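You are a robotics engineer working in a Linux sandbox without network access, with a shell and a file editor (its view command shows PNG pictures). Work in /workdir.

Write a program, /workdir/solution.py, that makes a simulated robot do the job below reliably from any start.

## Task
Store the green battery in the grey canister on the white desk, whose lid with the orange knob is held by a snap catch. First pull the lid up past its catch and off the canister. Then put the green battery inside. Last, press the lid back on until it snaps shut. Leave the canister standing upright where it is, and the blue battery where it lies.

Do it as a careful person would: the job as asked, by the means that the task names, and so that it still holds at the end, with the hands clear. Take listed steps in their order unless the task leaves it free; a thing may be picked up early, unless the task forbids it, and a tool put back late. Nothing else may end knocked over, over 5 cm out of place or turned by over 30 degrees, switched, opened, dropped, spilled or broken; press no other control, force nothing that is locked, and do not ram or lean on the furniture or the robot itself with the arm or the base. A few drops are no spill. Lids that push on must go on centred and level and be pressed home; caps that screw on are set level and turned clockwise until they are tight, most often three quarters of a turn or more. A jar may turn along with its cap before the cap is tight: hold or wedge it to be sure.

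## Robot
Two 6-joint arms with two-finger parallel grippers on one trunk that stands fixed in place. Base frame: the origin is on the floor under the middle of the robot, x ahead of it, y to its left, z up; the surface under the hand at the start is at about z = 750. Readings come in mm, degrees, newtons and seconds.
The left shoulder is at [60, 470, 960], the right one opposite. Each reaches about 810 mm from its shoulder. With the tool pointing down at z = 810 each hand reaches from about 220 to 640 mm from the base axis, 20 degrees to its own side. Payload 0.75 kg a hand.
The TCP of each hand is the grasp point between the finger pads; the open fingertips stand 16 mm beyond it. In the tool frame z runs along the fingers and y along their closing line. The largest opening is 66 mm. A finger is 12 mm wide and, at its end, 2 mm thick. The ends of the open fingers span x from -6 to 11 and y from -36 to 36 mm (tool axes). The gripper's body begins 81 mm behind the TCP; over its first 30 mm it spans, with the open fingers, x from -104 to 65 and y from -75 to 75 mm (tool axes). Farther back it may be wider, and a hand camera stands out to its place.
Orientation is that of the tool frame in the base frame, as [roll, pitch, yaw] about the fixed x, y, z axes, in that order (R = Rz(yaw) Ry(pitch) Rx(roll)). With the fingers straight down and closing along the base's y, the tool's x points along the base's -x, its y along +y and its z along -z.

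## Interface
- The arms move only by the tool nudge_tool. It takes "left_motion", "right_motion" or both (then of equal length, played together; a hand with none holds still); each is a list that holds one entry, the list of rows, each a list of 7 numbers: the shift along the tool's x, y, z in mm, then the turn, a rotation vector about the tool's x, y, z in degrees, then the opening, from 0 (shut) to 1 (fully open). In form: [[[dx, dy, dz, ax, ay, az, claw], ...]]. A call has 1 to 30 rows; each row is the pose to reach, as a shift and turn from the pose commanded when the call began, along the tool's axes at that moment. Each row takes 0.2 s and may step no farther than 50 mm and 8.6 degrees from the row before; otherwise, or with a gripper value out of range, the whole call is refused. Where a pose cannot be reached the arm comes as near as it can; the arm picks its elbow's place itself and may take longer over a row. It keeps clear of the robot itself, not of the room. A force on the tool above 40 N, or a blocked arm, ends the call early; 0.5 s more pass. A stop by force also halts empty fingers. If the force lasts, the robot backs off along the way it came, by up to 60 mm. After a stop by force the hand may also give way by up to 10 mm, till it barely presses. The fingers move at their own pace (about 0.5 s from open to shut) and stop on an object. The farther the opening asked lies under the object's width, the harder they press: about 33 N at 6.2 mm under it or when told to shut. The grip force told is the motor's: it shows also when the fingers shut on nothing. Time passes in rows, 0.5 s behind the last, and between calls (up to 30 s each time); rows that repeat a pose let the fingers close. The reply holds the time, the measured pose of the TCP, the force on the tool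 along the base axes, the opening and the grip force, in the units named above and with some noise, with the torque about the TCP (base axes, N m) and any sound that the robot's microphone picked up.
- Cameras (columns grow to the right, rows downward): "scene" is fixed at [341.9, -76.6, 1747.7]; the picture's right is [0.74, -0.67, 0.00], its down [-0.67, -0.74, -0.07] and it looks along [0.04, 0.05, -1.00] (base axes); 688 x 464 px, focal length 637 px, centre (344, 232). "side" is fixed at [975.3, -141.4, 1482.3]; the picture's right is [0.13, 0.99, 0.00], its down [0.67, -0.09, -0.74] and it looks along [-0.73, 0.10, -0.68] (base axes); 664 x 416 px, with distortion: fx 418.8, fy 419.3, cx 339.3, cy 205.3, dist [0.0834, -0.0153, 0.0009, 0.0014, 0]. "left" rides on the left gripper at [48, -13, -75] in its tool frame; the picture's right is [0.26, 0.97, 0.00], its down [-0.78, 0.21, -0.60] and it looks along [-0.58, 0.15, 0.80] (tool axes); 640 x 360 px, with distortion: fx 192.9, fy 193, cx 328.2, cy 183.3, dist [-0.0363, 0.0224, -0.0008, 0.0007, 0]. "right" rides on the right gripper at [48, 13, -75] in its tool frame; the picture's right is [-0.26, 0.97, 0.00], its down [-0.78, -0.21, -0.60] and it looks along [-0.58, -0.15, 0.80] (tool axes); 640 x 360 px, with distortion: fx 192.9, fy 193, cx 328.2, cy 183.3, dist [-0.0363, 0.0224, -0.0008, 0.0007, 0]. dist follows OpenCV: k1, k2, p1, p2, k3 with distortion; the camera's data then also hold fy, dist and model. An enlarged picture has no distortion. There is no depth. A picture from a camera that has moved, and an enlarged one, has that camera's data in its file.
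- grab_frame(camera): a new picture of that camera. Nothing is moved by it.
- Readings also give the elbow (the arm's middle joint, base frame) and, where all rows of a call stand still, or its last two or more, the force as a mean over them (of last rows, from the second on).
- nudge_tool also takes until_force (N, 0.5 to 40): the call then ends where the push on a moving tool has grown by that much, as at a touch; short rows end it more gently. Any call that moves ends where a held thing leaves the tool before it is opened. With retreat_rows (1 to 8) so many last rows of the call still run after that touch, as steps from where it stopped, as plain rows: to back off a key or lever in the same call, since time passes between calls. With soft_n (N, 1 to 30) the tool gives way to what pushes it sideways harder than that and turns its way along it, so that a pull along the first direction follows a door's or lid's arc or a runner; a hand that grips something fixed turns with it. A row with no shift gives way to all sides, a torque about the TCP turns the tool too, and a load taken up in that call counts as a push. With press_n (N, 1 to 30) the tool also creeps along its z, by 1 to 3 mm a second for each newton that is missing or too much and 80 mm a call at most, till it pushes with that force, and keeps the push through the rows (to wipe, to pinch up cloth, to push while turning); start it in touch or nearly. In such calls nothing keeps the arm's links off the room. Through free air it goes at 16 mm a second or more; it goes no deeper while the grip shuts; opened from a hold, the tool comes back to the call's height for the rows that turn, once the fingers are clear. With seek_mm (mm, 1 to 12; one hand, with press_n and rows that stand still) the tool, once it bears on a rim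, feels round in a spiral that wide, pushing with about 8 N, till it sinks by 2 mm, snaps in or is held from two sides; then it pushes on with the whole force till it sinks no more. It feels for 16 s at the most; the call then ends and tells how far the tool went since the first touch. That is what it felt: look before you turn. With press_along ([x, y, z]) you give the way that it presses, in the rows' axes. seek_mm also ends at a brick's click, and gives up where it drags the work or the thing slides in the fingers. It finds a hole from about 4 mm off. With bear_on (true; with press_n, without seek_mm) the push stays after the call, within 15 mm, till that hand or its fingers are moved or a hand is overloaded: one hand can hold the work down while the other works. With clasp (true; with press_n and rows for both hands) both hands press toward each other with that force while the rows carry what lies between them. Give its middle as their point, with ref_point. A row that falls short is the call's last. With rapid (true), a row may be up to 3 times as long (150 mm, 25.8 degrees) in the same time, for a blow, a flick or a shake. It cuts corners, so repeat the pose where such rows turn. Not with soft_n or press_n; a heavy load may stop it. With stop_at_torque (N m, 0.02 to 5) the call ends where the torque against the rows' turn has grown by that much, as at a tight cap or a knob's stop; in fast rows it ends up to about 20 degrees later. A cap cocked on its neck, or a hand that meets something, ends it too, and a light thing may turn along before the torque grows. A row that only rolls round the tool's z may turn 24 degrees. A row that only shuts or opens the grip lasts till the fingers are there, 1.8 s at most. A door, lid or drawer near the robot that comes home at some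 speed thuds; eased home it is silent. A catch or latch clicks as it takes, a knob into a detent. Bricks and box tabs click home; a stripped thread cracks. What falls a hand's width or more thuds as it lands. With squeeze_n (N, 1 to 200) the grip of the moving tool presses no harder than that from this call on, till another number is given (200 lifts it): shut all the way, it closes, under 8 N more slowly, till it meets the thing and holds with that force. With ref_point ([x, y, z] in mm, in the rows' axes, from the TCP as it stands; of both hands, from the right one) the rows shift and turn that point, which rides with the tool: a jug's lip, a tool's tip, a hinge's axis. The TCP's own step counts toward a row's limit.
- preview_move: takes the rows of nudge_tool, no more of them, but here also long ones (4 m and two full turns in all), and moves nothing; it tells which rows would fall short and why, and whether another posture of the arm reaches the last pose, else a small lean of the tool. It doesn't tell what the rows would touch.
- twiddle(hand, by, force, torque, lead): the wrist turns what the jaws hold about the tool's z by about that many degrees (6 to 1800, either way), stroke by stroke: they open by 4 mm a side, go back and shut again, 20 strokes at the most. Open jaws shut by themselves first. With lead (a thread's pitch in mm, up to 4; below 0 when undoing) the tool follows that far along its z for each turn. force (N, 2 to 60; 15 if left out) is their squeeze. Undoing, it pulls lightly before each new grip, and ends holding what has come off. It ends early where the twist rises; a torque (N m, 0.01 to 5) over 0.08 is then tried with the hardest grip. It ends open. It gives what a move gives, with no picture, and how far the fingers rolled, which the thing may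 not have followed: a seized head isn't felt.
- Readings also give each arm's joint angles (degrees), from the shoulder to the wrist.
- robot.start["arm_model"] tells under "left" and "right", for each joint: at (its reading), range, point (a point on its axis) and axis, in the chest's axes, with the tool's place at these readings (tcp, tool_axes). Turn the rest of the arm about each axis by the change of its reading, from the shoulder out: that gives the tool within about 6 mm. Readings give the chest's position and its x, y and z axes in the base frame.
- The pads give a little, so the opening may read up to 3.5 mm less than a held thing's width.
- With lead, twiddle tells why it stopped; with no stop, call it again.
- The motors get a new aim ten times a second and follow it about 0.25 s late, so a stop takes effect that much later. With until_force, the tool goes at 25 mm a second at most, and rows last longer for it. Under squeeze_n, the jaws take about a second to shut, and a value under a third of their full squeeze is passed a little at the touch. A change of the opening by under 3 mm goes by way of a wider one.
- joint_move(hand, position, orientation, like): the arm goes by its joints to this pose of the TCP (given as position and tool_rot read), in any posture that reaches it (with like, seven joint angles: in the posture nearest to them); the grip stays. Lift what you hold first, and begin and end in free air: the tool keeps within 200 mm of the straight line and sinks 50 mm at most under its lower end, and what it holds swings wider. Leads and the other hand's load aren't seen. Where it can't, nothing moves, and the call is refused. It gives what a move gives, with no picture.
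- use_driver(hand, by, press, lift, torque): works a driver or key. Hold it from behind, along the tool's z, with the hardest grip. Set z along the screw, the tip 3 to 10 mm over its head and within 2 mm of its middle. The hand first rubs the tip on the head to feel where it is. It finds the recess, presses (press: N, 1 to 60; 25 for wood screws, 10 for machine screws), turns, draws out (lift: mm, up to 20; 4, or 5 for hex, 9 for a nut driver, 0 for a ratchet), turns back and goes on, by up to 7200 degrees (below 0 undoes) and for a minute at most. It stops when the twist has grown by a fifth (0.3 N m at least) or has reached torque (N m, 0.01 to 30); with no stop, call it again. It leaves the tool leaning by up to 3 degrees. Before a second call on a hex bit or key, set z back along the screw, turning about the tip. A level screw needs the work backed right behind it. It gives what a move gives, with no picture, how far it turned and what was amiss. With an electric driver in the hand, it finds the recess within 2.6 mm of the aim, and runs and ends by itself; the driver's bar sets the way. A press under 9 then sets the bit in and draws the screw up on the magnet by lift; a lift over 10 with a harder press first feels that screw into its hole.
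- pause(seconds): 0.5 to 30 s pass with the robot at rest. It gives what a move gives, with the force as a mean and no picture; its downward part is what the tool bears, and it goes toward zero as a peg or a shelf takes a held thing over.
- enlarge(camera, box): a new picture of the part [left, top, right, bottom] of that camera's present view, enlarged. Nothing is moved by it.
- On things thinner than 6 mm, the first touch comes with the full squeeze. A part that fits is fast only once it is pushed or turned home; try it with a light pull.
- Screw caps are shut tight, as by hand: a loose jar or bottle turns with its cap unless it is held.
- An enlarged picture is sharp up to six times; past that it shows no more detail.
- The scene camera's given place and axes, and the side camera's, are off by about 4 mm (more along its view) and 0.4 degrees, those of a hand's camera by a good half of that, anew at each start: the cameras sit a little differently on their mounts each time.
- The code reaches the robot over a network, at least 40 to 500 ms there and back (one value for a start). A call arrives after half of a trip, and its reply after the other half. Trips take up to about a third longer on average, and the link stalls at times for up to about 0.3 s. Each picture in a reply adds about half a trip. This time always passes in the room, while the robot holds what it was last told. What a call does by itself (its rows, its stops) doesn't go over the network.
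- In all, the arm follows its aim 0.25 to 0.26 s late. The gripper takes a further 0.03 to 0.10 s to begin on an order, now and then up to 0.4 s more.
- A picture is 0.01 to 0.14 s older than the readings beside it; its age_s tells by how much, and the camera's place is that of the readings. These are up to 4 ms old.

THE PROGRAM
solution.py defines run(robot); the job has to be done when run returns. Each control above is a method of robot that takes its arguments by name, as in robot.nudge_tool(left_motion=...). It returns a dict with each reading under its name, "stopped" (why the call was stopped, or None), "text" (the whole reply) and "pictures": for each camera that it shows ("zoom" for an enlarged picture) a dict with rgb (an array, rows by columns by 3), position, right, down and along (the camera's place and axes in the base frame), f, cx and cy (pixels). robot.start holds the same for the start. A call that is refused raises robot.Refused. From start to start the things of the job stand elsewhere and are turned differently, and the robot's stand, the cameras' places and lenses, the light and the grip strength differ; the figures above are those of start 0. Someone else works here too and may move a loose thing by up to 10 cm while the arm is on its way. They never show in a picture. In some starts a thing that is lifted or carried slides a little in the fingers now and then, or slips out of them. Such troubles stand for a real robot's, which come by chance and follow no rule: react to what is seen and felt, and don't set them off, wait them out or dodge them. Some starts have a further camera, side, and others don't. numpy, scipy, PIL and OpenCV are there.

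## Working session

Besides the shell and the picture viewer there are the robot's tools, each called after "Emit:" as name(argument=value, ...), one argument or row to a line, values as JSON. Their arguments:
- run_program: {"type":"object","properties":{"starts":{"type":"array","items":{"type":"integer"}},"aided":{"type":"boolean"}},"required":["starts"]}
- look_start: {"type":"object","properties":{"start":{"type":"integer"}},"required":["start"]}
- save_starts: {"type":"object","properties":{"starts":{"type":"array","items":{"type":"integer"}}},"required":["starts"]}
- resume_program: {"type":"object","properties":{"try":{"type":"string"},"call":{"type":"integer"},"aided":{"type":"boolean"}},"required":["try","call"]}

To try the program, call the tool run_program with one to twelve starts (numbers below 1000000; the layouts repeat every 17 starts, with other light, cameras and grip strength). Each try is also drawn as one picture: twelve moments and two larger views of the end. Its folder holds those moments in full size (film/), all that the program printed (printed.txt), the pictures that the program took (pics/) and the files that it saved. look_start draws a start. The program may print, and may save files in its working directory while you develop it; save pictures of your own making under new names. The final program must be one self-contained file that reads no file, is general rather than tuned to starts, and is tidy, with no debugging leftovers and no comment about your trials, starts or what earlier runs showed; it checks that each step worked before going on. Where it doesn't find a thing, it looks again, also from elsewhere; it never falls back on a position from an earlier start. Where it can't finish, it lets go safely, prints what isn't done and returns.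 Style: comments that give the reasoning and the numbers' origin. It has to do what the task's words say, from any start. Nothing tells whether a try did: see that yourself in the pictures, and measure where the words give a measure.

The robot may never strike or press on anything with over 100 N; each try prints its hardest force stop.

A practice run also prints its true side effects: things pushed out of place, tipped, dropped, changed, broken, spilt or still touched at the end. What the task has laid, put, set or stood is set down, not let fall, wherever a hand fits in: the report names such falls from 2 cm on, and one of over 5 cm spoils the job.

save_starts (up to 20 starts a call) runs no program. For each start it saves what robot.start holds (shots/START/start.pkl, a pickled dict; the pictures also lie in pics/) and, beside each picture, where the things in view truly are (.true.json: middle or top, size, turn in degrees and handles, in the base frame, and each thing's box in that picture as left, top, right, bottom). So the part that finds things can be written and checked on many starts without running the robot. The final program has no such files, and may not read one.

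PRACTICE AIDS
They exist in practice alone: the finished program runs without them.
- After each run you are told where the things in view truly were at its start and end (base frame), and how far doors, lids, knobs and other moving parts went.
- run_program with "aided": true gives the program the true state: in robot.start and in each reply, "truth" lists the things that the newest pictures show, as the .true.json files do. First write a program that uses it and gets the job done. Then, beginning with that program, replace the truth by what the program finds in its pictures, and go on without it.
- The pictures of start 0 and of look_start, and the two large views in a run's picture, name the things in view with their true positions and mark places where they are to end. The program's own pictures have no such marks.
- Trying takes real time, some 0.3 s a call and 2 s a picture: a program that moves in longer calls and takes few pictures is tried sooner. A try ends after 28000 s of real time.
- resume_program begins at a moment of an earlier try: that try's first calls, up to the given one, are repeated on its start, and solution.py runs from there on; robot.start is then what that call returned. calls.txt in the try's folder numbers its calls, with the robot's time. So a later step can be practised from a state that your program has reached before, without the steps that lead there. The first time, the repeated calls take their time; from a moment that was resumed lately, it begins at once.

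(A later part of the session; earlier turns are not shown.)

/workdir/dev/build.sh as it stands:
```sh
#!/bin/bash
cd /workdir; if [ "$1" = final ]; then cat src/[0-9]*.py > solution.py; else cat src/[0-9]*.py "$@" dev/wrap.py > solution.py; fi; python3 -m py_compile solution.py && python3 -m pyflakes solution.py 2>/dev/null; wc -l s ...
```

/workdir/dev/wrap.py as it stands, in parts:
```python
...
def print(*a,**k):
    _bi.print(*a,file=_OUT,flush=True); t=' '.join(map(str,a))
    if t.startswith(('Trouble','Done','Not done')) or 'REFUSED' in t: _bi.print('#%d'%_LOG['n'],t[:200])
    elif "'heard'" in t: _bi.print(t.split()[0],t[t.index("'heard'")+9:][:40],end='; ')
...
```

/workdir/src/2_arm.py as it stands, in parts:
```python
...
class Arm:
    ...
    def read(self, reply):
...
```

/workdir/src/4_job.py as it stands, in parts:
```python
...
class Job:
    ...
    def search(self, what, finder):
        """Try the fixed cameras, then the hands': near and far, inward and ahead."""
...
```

Emit:
run_program(
  starts=[46024,700014,700011,60002,700005,700007],
  aided=true,
)

```text
start 46024: the program ran to its end; ended at 192 s after 125 calls; force stops 0; side effects: none; picture: runs/039_start46024/film.png
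truly, at the start (base frame, mm): canister middle [327.0, -132.0, 817.0], turned 21.0 degrees; aa battery middle [531.0, -57.0, 757.0], turned -14.0 degrees; lid middle [327.0, -132.0, 893.0], turned 21.0 degrees; aa battery middle [353.0, -313.0, 757.0], turned -45.0 degrees
truly, at the end (base frame, mm): canister middle [329.0, -128.0, 817.0], turned 21.0 degrees; aa battery middle [325.0, -134.0, 761.0], turned 56.0 degrees; lid middle [329.0, -128.0, 893.0], turned 21.0 degrees; aa battery middle [353.0, -313.0, 757.0], turned -45.0 degrees
truly, parts that move: ctrl key slides from 0 (shut) to 2 (open) mm: -0 at the start, -0 to -0 on the way, -0 at the end; shift key slides from 0 (shut) to 2 (open) mm: -0 at the start, -0 to -0 on the way, -0 at the end; caps key slides from 0 (shut) to 2 (open) mm: -0 at the start, -0 to -0 on the way, -0 at the end; tab key slides from 0 (shut) to 2 (open) mm: -0 at the start, -0 to -0 on the way, -0 at the end; esc key slides from 0 (shut) to 2 (open) mm: -0 at the start, -0 to -0 on the way, -0 at the end; alt key slides from 0 (shut) to 2 (open) mm: -0 at the start, -0 to -0 on the way, -0 at the end; one key slides from 0 (shut) to 2 (open) mm: -0 at the start, -0 to -0 on the way, -0 at the end; letter a key slides from 0 (shut) to 2 (open) mm: -0 at the start, -0 to -0 on the way, -0 at the end
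#22 'pop'}; #116 'snap'}; #125 Done: the green battery is in the canister and the lid has snapped shut.

start 700014: the program ran to its end; ended at 160 s after 124 calls; force stops 0; side effects: none; picture: runs/039_start700014/film.png
truly, at the start (base frame, mm): canister middle [327.0, -132.0, 817.0], turned 21.0 degrees; aa battery middle [531.0, -57.0, 757.0], turned -14.0 degrees; lid middle [327.0, -132.0, 893.0], turned 21.0 degrees; aa battery middle [353.0, -313.0, 757.0], turned -45.0 degrees
truly, at the end (base frame, mm): canister middle [329.0, -126.0, 817.0], turned 21.0 degrees; aa battery middle [331.0, -126.0, 761.0], turned 54.0 degrees; lid middle [329.0, -126.0, 893.0], turned 21.0 degrees; aa battery middle [353.0, -313.0, 757.0], turned -45.0 degrees
truly, parts that move: ctrl key slides from 0 (shut) to 2 (open) mm: -0 at the start, -0 to -0 on the way, -0 at the end; caps key slides from 0 (shut) to 2 (open) mm: -0 at the start, -0 to -0 on the way, -0 at the end; shift key slides from 0 (shut) to 2 (open) mm: -0 at the start, -0 to -0 on the way, -0 at the end; tab key slides from 0 (shut) to 2 (open) mm: -0 at the start, -0 to -0 on the way, -0 at the end; esc key slides from 0 (shut) to 2 (open) mm: -0 at the start, -0 to -0 on the way, -0 at the end; one key slides from 0 (shut) to 2 (open) mm: -0 at the start, -0 to -0 on the way, -0 at the end; alt key slides from 0 (shut) to 2 (open) mm: -0 at the start, -0 to -0 on the way, -0 at the end; letter a key slides from 0 (shut) to 2 (open) mm: -0 at the start, -0 to -0 on the way, -0 at the end
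#22 'pop'}; #115 'snap'}; #124 Done: the green battery is in the canister and the lid has snapped shut.

start 700011: the program ran to its end; ended at 193 s after 127 calls; force stops 0; side effects: none; picture: runs/039_start700011/film.png
truly, at the start (base frame, mm): canister middle [296.0, -7.0, 817.0], turned -35.0 degrees; aa battery middle [587.0, -41.0, 757.0], turned 15.0 degrees; lid middle [296.0, -7.0, 893.0], turned -35.0 degrees; aa battery middle [246.0, -207.0, 757.0], turned -45.0 degrees
truly, at the end (base frame, mm): canister middle [299.0, -4.0, 817.0], turned -35.0 degrees; aa battery middle [300.0, -4.0, 761.0], turned 62.0 degrees; aa battery middle [246.0, -207.0, 757.0], turned -45.0 degrees; lid middle [299.0, -4.0, 893.0], turned -35.0 degrees
#24 'pop'}; #118 'snap'}; #127 Done: the green battery is in the canister and the lid has snapped shut.

start 60002: the program ran to its end; ended at 183 s after 128 calls; force stops 0; side effects: none; picture: runs/039_start60002/film.png
truly, at the start (base frame, mm): canister middle [315.0, -18.0, 817.0], turned -149.0 degrees; aa battery middle [557.0, 107.0, 757.0], turned -113.0 degrees; lid middle [315.0, -18.0, 893.0], turned -149.0 degrees; aa battery middle [202.0, -163.0, 757.0], turned -45.0 degrees
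truly, at the end (base frame, mm): canister middle [315.0, -16.0, 817.0], turned -149.0 degrees; aa battery middle [322.0, -20.0, 761.0], turned -67.0 degrees; aa battery middle [202.0, -163.0, 757.0], turned -45.0 degrees; lid middle [315.0, -16.0, 893.0], turned -149.0 degrees
#21 'pop'}; #119 'snap'}; #128 Done: the green battery is in the canister and the lid has snapped shut.

start 700005: the program ran to its end; ended at 201 s after 125 calls; force stops 0; side effects: none; picture: runs/039_start700005/film.png
truly, at the start (base frame, mm): canister middle [328.0, -89.0, 817.0], turned 129.0 degrees; aa battery middle [518.0, -49.0, 757.0], turned 111.0 degrees; lid middle [328.0, -89.0, 893.0], turned 129.0 degrees; aa battery middle [328.0, -246.0, 757.0], turned -45.0 degrees
truly, at the end (base frame, mm): canister middle [337.0, -87.0, 817.0], turned 129.0 degrees; aa battery middle [333.0, -81.0, 761.0], turned 57.0 degrees; lid middle [336.0, -87.0, 892.0], turned 129.0 degrees; aa battery middle [328.0, -246.0, 757.0], turned -45.0 degrees
truly, parts that move: ctrl key slides from 0 (shut) to 2 (open) mm: -0 at the start, -0 to -0 on the way, -0 at the end; shift key slides from 0 (shut) to 2 (open) mm: -0 at the start, -0 to -0 on the way, -0 at the end; caps key slides from 0 (shut) to 2 (open) mm: -0 at the start, -0 to -0 on the way, -0 at the end; tab key slides from 0 (shut) to 2 (open) mm: -0 at the start, -0 to -0 on the way, -0 at the end; esc key slides from 0 (shut) to 2 (open) mm: -0 at the start, -0 to -0 on the way, -0 at the end
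#21 'pop'}; #116 'snap'}; #125 Done: the green battery is in the canister and the lid has snapped shut.

start 700007: the program ran to its end; ended at 369 s after 243 calls; force stops 0; side effects: none; picture: runs/039_start700007/film.png
truly, at the start (base frame, mm): canister middle [327.0, -106.0, 817.0], turned 113.0 degrees; aa battery middle [452.0, -33.0, 757.0], turned -111.0 degrees; lid middle [327.0, -106.0, 893.0], turned 113.0 degrees; aa battery middle [258.0, -244.0, 757.0], turned -45.0 degrees
truly, at the end (base frame, mm): canister middle [335.0, -106.0, 817.0], turned 111.0 degrees; lid middle [334.0, -106.0, 892.0], turned 112.0 degrees; aa battery middle [258.0, -244.0, 757.0], turned -45.0 degrees
truly, parts that move: ctrl key slides from 0 (shut) to 2 (open) mm: -0 at the start, -0 to -0 on the way, -0 at the end; shift key slides from 0 (shut) to 2 (open) mm: -0 at the start, -0 to -0 on the way, -0 at the end; caps key slides from 0 (shut) to 2 (open) mm: -0 at the start, -0 to -0 on the way, -0 at the end; alt key slides from 0 (shut) to 2 (open) mm: -0 at the start, -0 to -0 on the way, -0 at the end; tab key slides from 0 (shut) to 2 (open) mm: -0 at the start, -0 to -0 on the way, -0 at the end; letter z key slides from 0 (shut) to 2 (open) mm: -0 at the start, -0 to -0 on the way, -0 at the end; esc key slides from 0 (shut) to 2 (open) mm: -0 at the start, -0 to -0 on the way, -0 at the end
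#21 'pop'}; #132 Trouble: the right arm's move ended early: the battery slipped out of the fingers.
#234 'snap'}; #243 Done: the green battery is in the canister and the lid has snapped shut.
```

```bash
cd /workdir && cat dev/tr.sh; ls runs/039_start700007; ls runs/039_start700007/pics | tr '\n' ' '; dev/tr.sh 039_start700007 125 190 | cut -c1-230
```

```text
#!/bin/bash
# condensed trace: run first last
awk -v a=$2 -v b=$3 '{n=substr($1,2)+0; if ($1 !~ /^#/) n=last; last=n; if (n>=a && n<=b) print}' /workdir/runs/$1/trace.txt | sed -E 's/ d \[[^]]*\]//' | grep -v "fit \(cell\|lid\|rim\|fingers\).*share [0-9.]* $" | sed -E 's/fit .*share [0-9.]*//; s/\| lid[^|]*//' | cut -c1-175
calls.txt
desk.png
film
film.png
fit_006_01_lid.jpg
fit_012_02_fin.jpg
fit_014_03_lid.jpg
fit_016_04_lid.jpg
fit_020_05_lid.jpg
fit_023_06_lid.jpg
fit_025_07_lid.jpg
fit_026_08_rim.jpg
fit_028_09_lid.jpg
fit_030_10_lid.jpg
fit_057_11_lid.jpg
fit_057_12_lid.jpg
fit_058_13_rim.jpg
fit_059_14_rim.jpg
fit_064_15_fin.jpg
fit_066_16_cel.jpg
fit_066_17_cel.jpg
fit_066_18_cel.jpg
fit_066_19_cel.jpg
fit_066_20_cel.jpg
fit_066_21_cel.jpg
fit_066_22_cel.jpg
fit_069_23_cel.jpg
fit_069_24_cel.jpg
fit_069_25_cel.jpg
fit_069_26_cel.jpg
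fit_069_27_cel.jpg
fit_069_28_cel.jpg
fit_069_29_cel.jpg
fit_078_30_cel.jpg
fit_078_31_cel.jpg
fit_111_32_lid.jpg
fit_112_33_rim.jpg
fit_113_34_rim.jpg
fit_116_35_fin.jpg
fit_118_36_cel.jpg
fit_118_37_cel.jpg
fit_118_38_cel.jpg
fit_118_39_cel.jpg
fit_118_40_cel.jpg
fit_118_41_cel.jpg
fit_118_42_cel.jpg
fit_120_43_cel.jpg
fit_120_44_cel.jpg
fit_120_45_cel.jpg
fit_120_46_cel.jpg
fit_120_47_cel.jpg
fit_120_48_cel.jpg
fit_120_49_cel.jpg
fit_130_50_cel.jpg
fit_130_51_cel.jpg
fit_150_52_lid.jpg
fit_151_53_rim.jpg
fit_152_54_rim.jpg
fit_155_55_fin.jpg
fit_157_56_cel.jpg
fit_157_57_cel.jpg
fit_157_58_cel.jpg
fit_157_59_cel.jpg
fit_157_60_cel.jpg
fit_157_61_cel.jpg
fit_157_62_cel.jpg
fit_160_63_cel.jpg
fit_160_64_cel.jpg
fit_160_65_cel.jpg
fit_160_66_cel.jpg
fit_160_67_cel.jpg
fit_160_68_cel.jpg
fit_160_69_cel.jpg
fit_168_70_cel.jpg
fit_168_71_cel.jpg
fit_170_72_rim.jpg
fit_171_73_rim.jpg
fit_172_74_rim.jpg
fit_174_75_rim.jpg
fit_176_76_rim.jpg
fit_199_77_lid.jpg
fit_199_78_lid.jpg
fit_200_79_rim.jpg
fit_201_80_rim.jpg
fit_202_81_rim.jpg
fit_203_82_rim.jpg
fit_205_83_rim.jpg
fit_206_84_rim.jpg
fit_207_85_rim.jpg
fit_209_86_rim.jpg
fit_211_87_fin.jpg
fit_213_88_lid.jpg
fit_215_89_lid.jpg
fit_219_90_lid.jpg
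fit_222_91_lid.jpg
fit_224_92_lid.jpg
fit_225_93_rim.jpg
fit_227_94_lid.jpg
fit_235_95_lid.jpg
fit_242_96_lid.jpg
log.pkl
pics
printed.txt
solution.py
trace.txt
000_left.json 000_left.png 000_right.json 000_right.png 000_scene.json 000_scene.png 000_side.json 000_side.png 006_scene.json 006_scene.png 007_zoom.json 007_zoom.png 008_scene.json 008_scene.png 009_scene.json 009_scene.png 011_right.json 011_right.png 014_zoom.json 014_zoom.png 015_right.json 015_right.png 016_zoom.json 016_zoom.png 018_zoom.json 018_zoom.png 023_zoom.json 023_zoom.png 027_zoom.json 027_zoom.png 029_zoom.json 029_zoom.png 030_zoom.json 030_zoom.png 032_zoom.json 032_zoom.png 035_zoom.json 035_zoom.png 051_scene.json 051_scene.png 052_side.json 052_side.png 053_zoom.json 053_zoom.png 055_left.json 055_left.png 058_left.json 058_left.png 060_left.json 060_left.png 063_left.json 063_left.png 067_right.json 067_right.png 068_zoom.json 068_zoom.png 069_zoom.json 069_zoom.png 070_zoom.json 070_zoom.png 071_scene.json 071_scene.png 076_zoom.json 076_zoom.png 077_left.json 077_left.png 078_zoom.json 078_zoom.png 082_zoom.json 082_zoom.png 092_zoom.json 092_zoom.png 115_scene.json 115_scene.png 116_side.json 116_side.png 117_zoom.json 117_zoom.png 119_left.json 119_left.png 121_left.json 121_left.png 124_left.json 124_left.png 126_left.json 126_left.png 130_right.json 130_right.png 131_zoom.json 131_zoom.png 132_zoom.json 132_zoom.png 133_zoom.json 133_zoom.png 134_scene.json 134_scene.png 136_zoom.json 136_zoom.png 137_right.json 137_right.png 138_zoom.json 138_zoom.png 141_zoom.json 141_zoom.png 152_zoom.json 152_zoom.png 159_scene.json 159_scene.png 160_side.json 160_side.png 161_zoom.json 161_zoom.png 163_left.json 163_left.png 165_left.json 165_left.png 168_left.json 168_left.png 170_left.json 170_left.png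 174_right.json 174_right.png 175_zoom.json 175_zoom.png 176_zoom.json 176_zoom.png 177_zoom.json 177_zoom.png 178_scene.json 178_scene.png 180_zoom.json 180_zoom.png 181_right.json 181_right.png 182_zoom.json 182_zoom.png 185_zoom.json 185_zoom.png 194_zoom.json 194_zoom.png 197_zoom.json 197_zoom.png 198_zoom.json 198_zoom.png 199_zoom.json 199_zoom.png 201_zoom.json 201_zoom.png 203_zoom.json 203_zoom.png 211_zoom.json 211_zoom.png 213_scene.json 213_scene.png 214_side.json 214_side.png 215_zoom.json 215_zoom.png 217_left.json 217_left.png 219_left.json 219_left.png 221_left.json 221_left.png 223_left.json 223_left.png 227_right.json 227_right.png 228_zoom.json 228_zoom.png 229_zoom.json 229_zoom.png 230_zoom.json 230_zoom.png 231_zoom.json 231_zoom.png 232_zoom.json 232_zoom.png 234_zoom.json 234_zoom.png 235_zoom.json 235_zoom.png 236_zoom.json 236_zoom.png 238_zoom.json 238_zoom.png 241_zoom.json 241_zoom.png 242_right.json 242_right.png 243_zoom.json 243_zoom.png 245_zoom.json 245_zoom.png 249_zoom.json 249_zoom.png 252_zoom.json 252_zoom.png 254_zoom.json 254_zoom.png 255_zoom.json 255_zoom.png 258_zoom.json 258_zoom.png 266_zoom.json 266_zoom.png 274_zoom.json 274_zoom.png #127 touch [ 0.8  0.2 -0.6] F [ 4.7  7.  -0.8] lag,Fz [(1.7, 4.9), (0.1, 4.3), (1.2, 3.4), (1.8, 7.1), (4.3, 10.8)]
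#128 grip right (0,) -> 12.9
#130 t195  can [326, -108, 817] t0 y113 | aa  [440, 65, 779] t40 y8 
#130 t195 << depth_of 4.3
#130 t195 >> lower_cell_in right
#131 nudge_tool {'stopped': 'stopped in row 10 (right hand): the held thing left the tool; the commanded pose is now the measured one'}
Trouble: the right arm's move ended early: the battery slipped out of the fingers.
#132 t199 >> free_hands
#133 t202 >> store_cell
#150 t233  can [326, -108, 817] t0 y113 | aa  [381, 82, 757] t175 y30 
#153 t233 << choose_grip right 30 40 fall 39.0 slant 0 [393.6  85.  757. ] [ 64.  53.  70. -29.  28.  55.]
#155 t241  can [326, -108, 817] t0 y113 | aa  [381, 82, 757] t175 y30
#157 t241 << level [393.9  63.9 757.1] skew [ 5.7 -4.9 -0.5]
#157 t241 << choose_grip right 22 40 fall 39.0 slant 0 [393.9  63.9 757.1] [ 65.  51.  74. -39.  30.  72.]
#159 settle True rounds 1 [1.1 1.3 3.7] -> [-0.4  0.4 -0.1] [ 0.  -0.1  0.4] q [ 65.  49.  75. -38.  31.  69.]
#160 t246  can [326, -108, 817] t0 y113 | aa  [381, 82, 757] t175 y30 
#160 t246 << level [395.8  60.5 755.7] skew [ 5.7 -4.8 -0.4]
#161 settle True rounds 0 [-0.3  1.   0.4] -> [-0.3  1.   0.4] [0.1 0.3 0.3] q [ 64.  50.  75. -39.  29.  70.]
#165 touch [-0.1  0.5 -0.7] F [-5.4 -9.6  0.3] lag,Fz [(-0.1, 4.6), (0.5, 6.1), (1.4, 5.5), (1.8, 7.3), (4.3, 10.0)]
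#166 grip right (0,) -> 12.9
#168 t255  can [326, -108, 817] t0 y113 | aa  [383, 80, 791] t176 y30 
#168 t255 << depth_of 6.2
#168 t255 >> lower_cell_in right
#170 t261  can [326, -108, 817] t0 y113 | aa  [336, -119, 937] t137 y54 
#172 t261  can [326, -108, 817] t0 y113 | aa  [336, -119, 936] t137 y54 
#172 t261 << level [ 324.5 -112.6  886.3] skew [ 5.8 -0.  -0.2]
#174 t264  can [326, -108, 817] t0 y113 | aa  [331, -100, 936] t142 y56 
#174 t264 << level [ 324.5 -112.8  885.9] skew [ 5.4 -0.9 -0.2]
#176 t267  can [326, -108, 817] t0 y113 | aa  [330, -101, 871] t140 y57 
#177 settle True rounds 0 [0.5 0.7 1.5] -> [0.5 0.7 1.5] [ 0.2 -0.2  0.3] q [51. 26. 92.  6. 64. -5.]
#179 settle True rounds 1 [0.4 0.1 1.5] -> [-0.5  0.2 -0.9] [ 0.3  0.  -0.2] q [51. 30. 94.  7. 56. -6.]
#180 grip right (18,) -> 17.8
#183 t279 << cell_inside True
#183 t279 >> put_lid_on
```

View /workdir/runs/039_start700007/film.png

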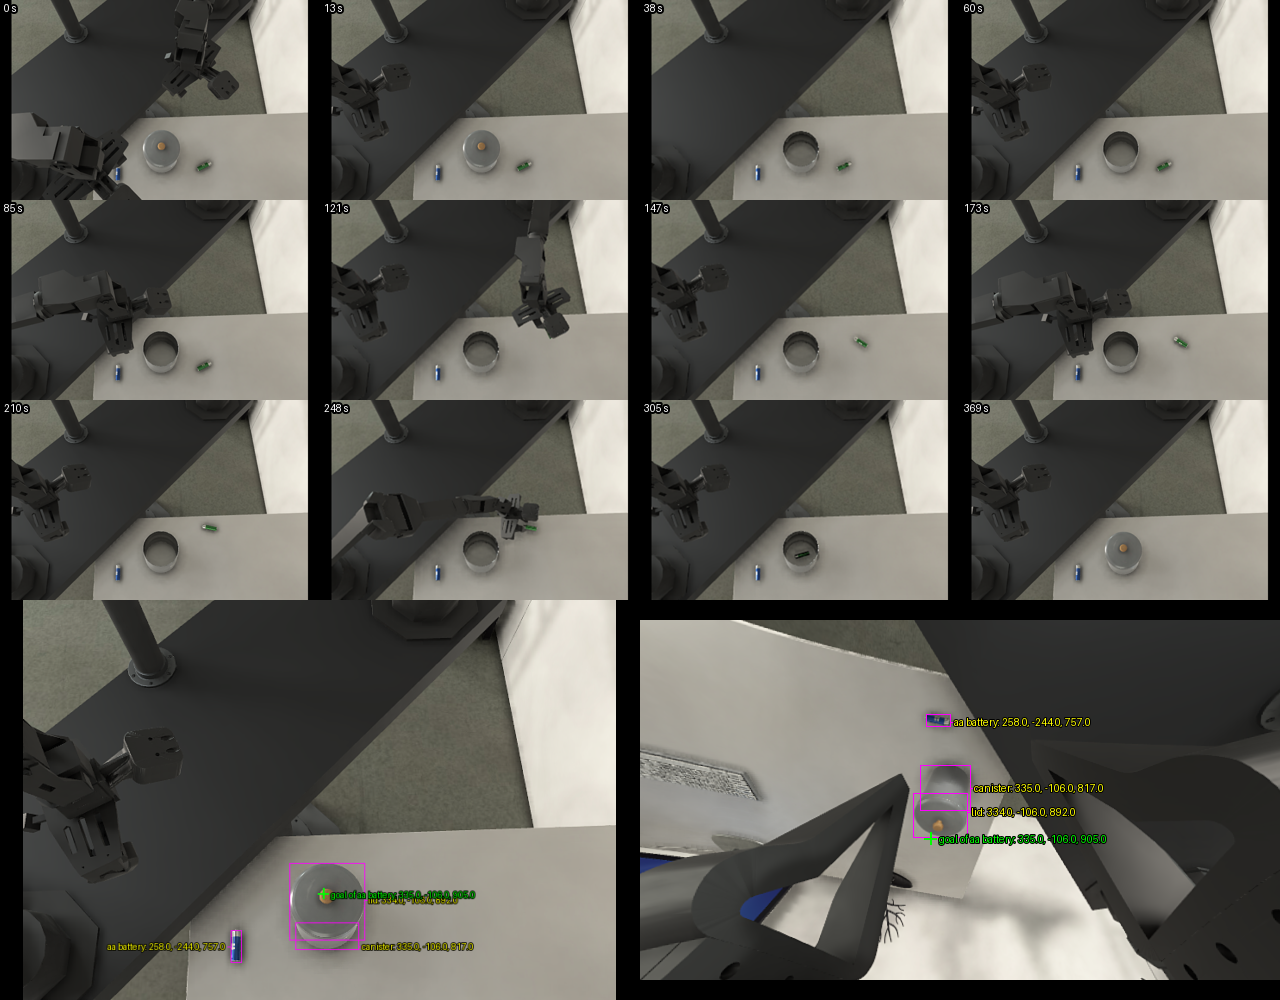

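```bash
cd /workdir && python - <<'E'
import glob,re
ok=[];bad=[];laid=[]
for f in sorted(glob.glob('runs/0[23]*/trace.txt')):
    L=open(f).read().split('\n')
    for i,l in enumerate(L):
        m=re.search(r'<< depth_of (-?[\d.]+)',l)
        if not m: continue
        d=float(m.group(1)); z=None
        mm=re.search(r'aa +\[(-?\d+), (-?\d+), (\d+)\]',L[i-1]); z=mm and int(mm.group(3))
        res='ok'
        for k in L[i+1:]:
            if 'slid in' in k: res='laid';break
            if 'slipped' in k: res='bad';break
            if 'cell_inside' in k or 'choose_grip' in k: break
        {'ok':ok,'bad':bad,'laid':laid}[res].append((d,z,f.split('/')[1]))
print('ok',len(ok),sorted(ok)[:14]); print(sorted(d for d,_,_ in ok))
print('bad',bad); print('laid',laid)
E
```

```text
ok 102 [(3.7, None, '032_start127'), (3.7, None, '033_start127'), (3.7, None, '033_start143'), (4.0, None, '034_start147'), (4.1, None, '027_start0'), (4.1, None, '032_start130'), (4.5, None, '027_start6'), (4.5, None, '029_start4'), (4.6, None, '028_start34'), (4.6, None, '032_start140'), (4.7, None, '032_start123'), (4.9, None, '031_start117'), (5.1, None, '030_start110'), (5.1, None, '031_start125')]
[3.7, 3.7, 3.7, 4.0, 4.1, 4.1, 4.5, 4.5, 4.6, 4.6, 4.7, 4.9, 5.1, 5.1, 5.2, 5.2, 5.2, 5.3, 5.4, 5.5, 5.5, 5.5, 5.8, 5.9, 5.9, 6.0, 6.0, 6.0, 6.0, 6.1, 6.2, 6.2, 6.2, 6.3, 6.5, 6.6, 6.6, 6.6, 6.7, 6.7, 6.7, 6.8, 6.8, 6.8, 6.9, 6.9, 6.9, 6.9, 7.0, 7.0, 7.1, 7.1, 7.1, 7.2, 7.2, 7.2, 7.2, 7.2, 7.2, 7.2, 7.2, 7.3, 7.3, 7.3, 7.3, 7.4, 7.4, 7.4, 7.5, 7.5, 7.5, 7.5, 7.5, 7.6, 7.6, 7.6, 7.6, 7.6, 7.6, 7.6, 7.7, 7.7, 7.7, 7.7, 7.8, 7.8, 7.8, 7.8, 7.8, 7.9, 7.9, 8.0, 8.0, 8.2, 8.3, 8.3, 8.3, 8.4, 8.4, 8.4, 8.5, 8.7]
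bad [(6.7, None, '028_start49'), (7.7, None, '031_start114'), (4.3, None, '039_start700007')]
laid [(2.9, None, '031_start123'), (2.1, None, '031_start123'), (2.8, None, '032_start129'), (1.9, None, '032_start131'), (3.4, None, '032_start131'), (3.5, None, '033_start127')]
```

```bash
cd /workdir && dev/build.sh final && rm -rf src_v3 && cp -r src src_v3 && awk 'length>120' solution.py | wc -l && tail -3 solution.py && python -c "
a=[100003+7001*k for k in range(36)]; print(a,[n%17 for n in a])"
```

```text
1484 solution.py
0
            print("Not done: " + "; ".join(words for _, words in steps[done:max(done + 1, 3)]) + ".")
            return
    print("Done: the green battery is in the canister and the lid has snapped shut.")
[100003, 107004, 114005, 121006, 128007, 135008, 142009, 149010, 156011, 163012, 170013, 177014, 184015, 191016, 198017, 205018, 212019, 219020, 226021, 233022, 240023, 247024, 254025, 261026, 268027, 275028, 282029, 289030, 296031, 303032, 310033, 317034, 324035, 331036, 338037, 345038] [9, 6, 3, 0, 14, 11, 8, 5, 2, 16, 13, 10, 7, 4, 1, 15, 12, 9, 6, 3, 0, 14, 11, 8, 5, 2, 16, 13, 10, 7, 4, 1, 15, 12, 9, 6]
```

Emit:
run_program(
  starts=[100003,107004,114005,121006,128007,135008,142009,149010,156011,163012,170013,177014],
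  aided=false,
)

```text
start 100003: the program ran to its end; ended at 155 s after 122 calls; force stops 0; side effects: none; picture: runs/040_start100003/film.png
truly, at the start (base frame, mm): canister middle [315.0, -18.0, 817.0], turned -149.0 degrees; aa battery middle [557.0, 107.0, 757.0], turned -113.0 degrees; lid middle [315.0, -18.0, 893.0], turned -149.0 degrees; aa battery middle [202.0, -163.0, 757.0], turned -45.0 degrees
truly, at the end (base frame, mm): canister middle [316.0, -16.0, 817.0], turned -149.0 degrees; aa battery middle [318.0, -14.0, 761.0], turned -66.0 degrees; aa battery middle [202.0, -163.0, 757.0], turned -45.0 degrees; lid middle [316.0, -16.0, 893.0], turned -149.0 degrees
Done: the green battery is in the canister and the lid has snapped shut.

start 107004: the program ran to its end; ended at 173 s after 130 calls; force stops 0; side effects: none; picture: runs/040_start107004/film.png
truly, at the start (base frame, mm): canister middle [469.0, 57.0, 817.0], turned -174.0 degrees; aa battery middle [582.0, 136.0, 757.0], turned 133.0 degrees; lid middle [469.0, 57.0, 893.0], turned -174.0 degrees; aa battery middle [337.0, -166.0, 757.0], turned -45.0 degrees
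truly, at the end (base frame, mm): canister middle [471.0, 59.0, 817.0], turned -174.0 degrees; aa battery middle [470.0, 57.0, 761.0], turned 132.0 degrees; aa battery middle [337.0, -166.0, 757.0], turned -45.0 degrees; lid middle [471.0, 59.0, 893.0], turned -170.0 degrees
Done: the green battery is in the canister and the lid has snapped shut.

start 114005: the program ran to its end; ended at 208 s after 125 calls; force stops 0; side effects: none; picture: runs/040_start114005/film.png
truly, at the start (base frame, mm): canister middle [236.0, 65.0, 817.0], turned -177.0 degrees; aa battery middle [308.0, 289.0, 757.0], turned 76.0 degrees; lid middle [236.0, 65.0, 893.0], turned -177.0 degrees
truly, at the end (base frame, mm): canister middle [237.0, 65.0, 817.0], turned -176.0 degrees; aa battery middle [237.0, 70.0, 761.0], turned 112.0 degrees; lid middle [237.0, 65.0, 893.0], turned -176.0 degrees
truly, parts that move: ctrl key slides from 0 (shut) to 2 (open) mm: -0 at the start, -0 to -0 on the way, -0 at the end; shift key slides from 0 (shut) to 2 (open) mm: -0 at the start, -0 to -0 on the way, -0 at the end; caps key slides from 0 (shut) to 2 (open) mm: -0 at the start, -0 to -0 on the way, -0 at the end; tab key slides from 0 (shut) to 2 (open) mm: -0 at the start, -0 to -0 on the way, -0 at the end; esc key slides from 0 (shut) to 2 (open) mm: -0 at the start, -0 to -0 on the way, -0 at the end; alt key slides from 0 (shut) to 2 (open) mm: -0 at the start, -0 to -0 on the way, -0 at the end; one key slides from 0 (shut) to 2 (open) mm: -0 at the start, -0 to -0 on the way, -0 at the end
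Done: the green battery is in the canister and the lid has snapped shut.

start 121006: the program ran to its end; ended at 188 s after 130 calls; force stops 0; side effects: none; picture: runs/040_start121006/film.png
truly, at the start (base frame, mm): canister middle [433.0, -62.0, 817.0], turned -67.0 degrees; aa battery middle [592.0, -67.0, 757.0], turned -172.0 degrees; lid middle [433.0, -62.0, 893.0], turned -67.0 degrees; aa battery middle [259.0, -290.0, 757.0], turned -45.0 degrees
truly, at the end (base frame, mm): canister middle [434.0, -61.0, 817.0], turned -66.0 degrees; aa battery middle [435.0, -57.0, 761.0], turned -128.0 degrees; aa battery middle [259.0, -290.0, 757.0], turned -45.0 degrees; lid middle [434.0, -61.0, 893.0], turned -68.0 degrees
truly, parts that move: ctrl key slides from 0 (shut) to 2 (open) mm: -0 at the start, -0 to -0 on the way, -0 at the end; shift key slides from 0 (shut) to 2 (open) mm: -0 at the start, -0 to -0 on the way, -0 at the end; caps key slides from 0 (shut) to 2 (open) mm: -0 at the start, -0 to -0 on the way, -0 at the end; tab key slides from 0 (shut) to 2 (open) mm: -0 at the start, -0 to -0 on the way, -0 at the end; esc key slides from 0 (shut) to 2 (open) mm: -0 at the start, -0 to -0 on the way, -0 at the end; alt key slides from 0 (shut) to 2 (open) mm: -0 at the start, -0 to -0 on the way, -0 at the end; one key slides from 0 (shut) to 2 (open) mm: -0 at the start, -0 to -0 on the way, -0 at the end; letter a key slides from 0 (shut) to 2 (open) mm: -0 at the start, -0 to -0 on the way, -0 at the end
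Done: the green battery is in the canister and the lid has snapped shut.

start 128007: the program ran to its end; ended at 220 s after 167 calls; force stops 0; side effects: none; picture: runs/040_start128007/film.png
truly, at the start (base frame, mm): canister middle [313.0, -38.0, 817.0], turned 88.0 degrees; aa battery middle [525.0, -17.0, 757.0], turned 67.0 degrees; lid middle [313.0, -38.0, 893.0], turned 88.0 degrees; aa battery middle [233.0, -264.0, 757.0], turned -45.0 degrees
truly, at the end (base frame, mm): canister middle [311.0, -38.0, 817.0], turned 87.0 degrees; aa battery middle [304.0, -41.0, 761.0], turned 57.0 degrees; aa battery middle [233.0, -264.0, 757.0], turned -45.0 degrees; lid middle [311.0, -38.0, 893.0], turned 91.0 degrees
truly, parts that move: ctrl key slides from 0 (shut) to 2 (open) mm: -0 at the start, -0 to -0 on the way, -0 at the end; shift key slides from 0 (shut) to 2 (open) mm: -0 at the start, -0 to -0 on the way, -0 at the end; caps key slides from 0 (shut) to 2 (open) mm: -0 at the start, -0 to -0 on the way, -0 at the end; tab key slides from 0 (shut) to 2 (open) mm: -0 at the start, -0 to -0 on the way, -0 at the end; esc key slides from 0 (shut) to 2 (open) mm: -0 at the start, -0 to -0 on the way, -0 at the end
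Trouble: the battery has slid in the fingers.
Done: the green battery is in the canister and the lid has snapped shut.

start 135008: the program ran to its end; ended at 228 s after 153 calls; force stops 0; side effects: none; picture: runs/040_start135008/film.png
truly, at the start (base frame, mm): canister middle [333.0, 5.0, 817.0], turned -14.0 degrees; aa battery middle [496.0, -79.0, 757.0], turned -124.0 degrees; lid middle [333.0, 5.0, 893.0], turned -14.0 degrees; aa battery middle [293.0, -209.0, 757.0], turned -45.0 degrees
truly, at the end (base frame, mm): canister middle [334.0, 8.0, 817.0], turned -13.0 degrees; aa battery middle [330.0, -3.0, 761.0], turned -110.0 degrees; aa battery middle [293.0, -209.0, 757.0], turned -45.0 degrees; lid middle [334.0, 8.0, 893.0], turned -12.0 degrees
truly, parts that move: ctrl key slides from 0 (shut) to 2 (open) mm: -0 at the start, -0 to -0 on the way, -0 at the end; shift key slides from 0 (shut) to 2 (open) mm: -0 at the start, -0 to -0 on the way, -0 at the end; caps key slides from 0 (shut) to 2 (open) mm: -0 at the start, -0 to -0 on the way, -0 at the end; tab key slides from 0 (shut) to 2 (open) mm: -0 at the start, -0 to -0 on the way, -0 at the end; esc key slides from 0 (shut) to 2 (open) mm: -0 at the start, -0 to -0 on the way, -0 at the end; letter a key slides from 0 (shut) to 2 (open) mm: -0 at the start, -0 to -0 on the way, -0 at the end; one key slides from 0 (shut) to 2 (open) mm: -0 at the start, -0 to -0 on the way, -0 at the end; letter q key slides from 0 (shut) to 2 (open) mm: -0 at the start, -0 to -0 on the way, -0 at the end
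Trouble: the right arm's move ended early: the lid slipped out of the fingers.
Done: the green battery is in the canister and the lid has snapped shut.

start 142009: the program ran to its end; ended at 213 s after 127 calls; force stops 0; side effects: none; picture: runs/040_start142009/film.png
truly, at the start (base frame, mm): canister middle [294.0, -86.0, 817.0], turned -98.0 degrees; aa battery middle [488.0, -18.0, 757.0], turned -169.0 degrees; lid middle [294.0, -86.0, 893.0], turned -98.0 degrees; aa battery middle [267.0, -235.0, 757.0], turned -45.0 degrees
truly, at the end (base frame, mm): canister middle [296.0, -82.0, 817.0], turned -97.0 degrees; aa battery middle [298.0, -80.0, 761.0], turned -122.0 degrees; lid middle [296.0, -82.0, 893.0], turned -99.0 degrees; aa battery middle [267.0, -235.0, 757.0], turned -45.0 degrees
truly, parts that move: ctrl key slides from 0 (shut) to 2 (open) mm: -0 at the start, -0 to -0 on the way, -0 at the end; caps key slides from 0 (shut) to 2 (open) mm: -0 at the start, -0 to -0 on the way, -0 at the end; shift key slides from 0 (shut) to 2 (open) mm: -0 at the start, -0 to -0 on the way, -0 at the end
Done: the green battery is in the canister and the lid has snapped shut.

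start 149010: the program ran to its end; ended at 240 s after 174 calls; force stops 0; side effects: none; picture: runs/040_start149010/film.png
truly, at the start (base frame, mm): canister middle [327.0, -132.0, 817.0], turned 21.0 degrees; aa battery middle [531.0, -57.0, 757.0], turned -14.0 degrees; lid middle [327.0, -132.0, 893.0], turned 21.0 degrees; aa battery middle [353.0, -313.0, 757.0], turned -45.0 degrees
truly, at the end (base frame, mm): canister middle [331.0, -125.0, 817.0], turned 21.0 degrees; aa battery middle [334.0, -124.0, 761.0], turned 52.0 degrees; lid middle [331.0, -125.0, 893.0], turned 25.0 degrees; aa battery middle [353.0, -313.0, 757.0], turned -45.0 degrees
truly, parts that move: ctrl key slides from 0 (shut) to 2 (open) mm: -0 at the start, -0 to -0 on the way, -0 at the end; shift key slides from 0 (shut) to 2 (open) mm: -0 at the start, -0 to -0 on the way, -0 at the end; caps key slides from 0 (shut) to 2 (open) mm: -0 at the start, -0 to -0 on the way, -0 at the end; tab key slides from 0 (shut) to 2 (open) mm: -0 at the start, -0 to -0 on the way, -0 at the end; esc key slides from 0 (shut) to 2 (open) mm: -0 at the start, -0 to -0 on the way, -0 at the end; one key slides from 0 (shut) to 2 (open) mm: -0 at the start, -0 to -0 on the way, -0 at the end; alt key slides from 0 (shut) to 2 (open) mm: -0 at the start, -0 to -0 on the way, -0 at the end; letter a key slides from 0 (shut) to 2 (open) mm: -0 at the start, -0 to -0 on the way, -0 at the end
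Trouble: the right arm's move ended early: the lid slipped out of the fingers.
Done: the green battery is in the canister and the lid has snapped shut.

start 156011: the program ran to its end; ended at 166 s after 126 calls; force stops 0; side effects: none; picture: runs/040_start156011/film.png
truly, at the start (base frame, mm): canister middle [296.0, -7.0, 817.0], turned -35.0 degrees; aa battery middle [587.0, -41.0, 757.0], turned 15.0 degrees; lid middle [296.0, -7.0, 893.0], turned -35.0 degrees; aa battery middle [246.0, -207.0, 757.0], turned -45.0 degrees
truly, at the end (base frame, mm): canister middle [297.0, -5.0, 817.0], turned -36.0 degrees; aa battery middle [290.0, -19.0, 761.0], turned 63.0 degrees; aa battery middle [246.0, -207.0, 757.0], turned -45.0 degrees; lid middle [297.0, -5.0, 893.0], turned -35.0 degrees
Done: the green battery is in the canister and the lid has snapped shut.

start 163012: the program ran to its end; ended at 184 s after 137 calls; force stops 0; side effects: none; picture: runs/040_start163012/film.png
truly, at the start (base frame, mm): canister middle [358.0, -113.0, 817.0], turned -139.0 degrees; aa battery middle [632.0, -138.0, 757.0], turned -7.0 degrees; lid middle [358.0, -113.0, 893.0], turned -139.0 degrees; aa battery middle [353.0, -243.0, 757.0], turned -45.0 degrees
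truly, at the end (base frame, mm): canister middle [359.0, -108.0, 817.0], turned -138.0 degrees; aa battery middle [359.0, -104.0, 761.0], turned 52.0 degrees; lid middle [359.0, -108.0, 893.0], turned -139.0 degrees; aa battery middle [353.0, -243.0, 757.0], turned -45.0 degrees
truly, parts that move: ctrl key slides from 0 (shut) to 2 (open) mm: -0 at the start, -0 to -0 on the way, -0 at the end; shift key slides from 0 (shut) to 2 (open) mm: -0 at the start, -0 to -0 on the way, -0 at the end; caps key slides from 0 (shut) to 2 (open) mm: -0 at the start, -0 to -0 on the way, -0 at the end; tab key slides from 0 (shut) to 2 (open) mm: -0 at the start, -0 to -0 on the way, -0 at the end; alt key slides from 0 (shut) to 2 (open) mm: -0 at the start, -0 to -0 on the way, -0 at the end; esc key slides from 0 (shut) to 2 (open) mm: -0 at the start, -0 to -0 on the way, -0 at the end; letter z key slides from 0 (shut) to 2 (open) mm: -0 at the start, -0 to -0 on the way, -0 at the end; letter a key slides from 0 (shut) to 2 (open) mm: -0 at the start, -0 to -0 on the way, -0 at the end
Done: the green battery is in the canister and the lid has snapped shut.

start 170013: the program ran to its end; ended at 175 s after 127 calls; force stops 0; side effects: none; picture: runs/040_start170013/film.png
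truly, at the start (base frame, mm): canister middle [328.0, -89.0, 817.0], turned 129.0 degrees; aa battery middle [518.0, -49.0, 757.0], turned 111.0 degrees; lid middle [328.0, -89.0, 893.0], turned 129.0 degrees; aa battery middle [328.0, -246.0, 757.0], turned -45.0 degrees
truly, at the end (base frame, mm): canister middle [330.0, -87.0, 817.0], turned 129.0 degrees; aa battery middle [321.0, -99.0, 761.0], turned 57.0 degrees; lid middle [330.0, -87.0, 893.0], turned 129.0 degrees; aa battery middle [328.0, -246.0, 757.0], turned -45.0 degrees
truly, parts that move: ctrl key slides from 0 (shut) to 2 (open) mm: -0 at the start, -0 to -0 on the way, -0 at the end; shift key slides from 0 (shut) to 2 (open) mm: -0 at the start, -0 to -0 on the way, -0 at the end; caps key slides from 0 (shut) to 2 (open) mm: -0 at the start, -0 to -0 on the way, -0 at the end; tab key slides from 0 (shut) to 2 (open) mm: -0 at the start, -0 to -0 on the way, -0 at the end; esc key slides from 0 (shut) to 2 (open) mm: -0 at the start, -0 to -0 on the way, -0 at the end
Done: the green battery is in the canister and the lid has snapped shut.

start 177014: the program ran to its end; ended at 210 s after 128 calls; force stops 0; side effects: none; picture: runs/040_start177014/film.png
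truly, at the start (base frame, mm): canister middle [261.0, -76.0, 817.0], turned -109.0 degrees; aa battery middle [494.0, 74.0, 757.0], turned 52.0 degrees; lid middle [261.0, -76.0, 893.0], turned -109.0 degrees; aa battery middle [211.0, -171.0, 757.0], turned -45.0 degrees
truly, at the end (base frame, mm): canister middle [263.0, -73.0, 817.0], turned -110.0 degrees; aa battery middle [263.0, -71.0, 761.0], turned 60.0 degrees; lid middle [263.0, -73.0, 893.0], turned -107.0 degrees; aa battery middle [211.0, -171.0, 757.0], turned -45.0 degrees
truly, parts that move: ctrl key slides from 0 (shut) to 2 (open) mm: -0 at the start, -0 to -0 on the way, -0 at the end; caps key slides from 0 (shut) to 2 (open) mm: -0 at the start, -0 to -0 on the way, -0 at the end; shift key slides from 0 (shut) to 2 (open) mm: -0 at the start, -0 to -0 on the way, -0 at the end; tab key slides from 0 (shut) to 2 (open) mm: -0 at the start, -0 to -0 on the way, -0 at the end; esc key slides from 0 (shut) to 2 (open) mm: -0 at the start, -0 to -0 on the way, -0 at the end; one key slides from 0 (shut) to 2 (open) mm: -0 at the start, -0 to -0 on the way, -0 at the end; alt key slides from 0 (shut) to 2 (open) mm: -0 at the start, -0 to -0 on the way, -0 at the end; letter a key slides from 0 (shut) to 2 (open) mm: -0 at the start, -0 to -0 on the way, -0 at the end
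Done: the green battery is in the canister and the lid has snapped shut.
```

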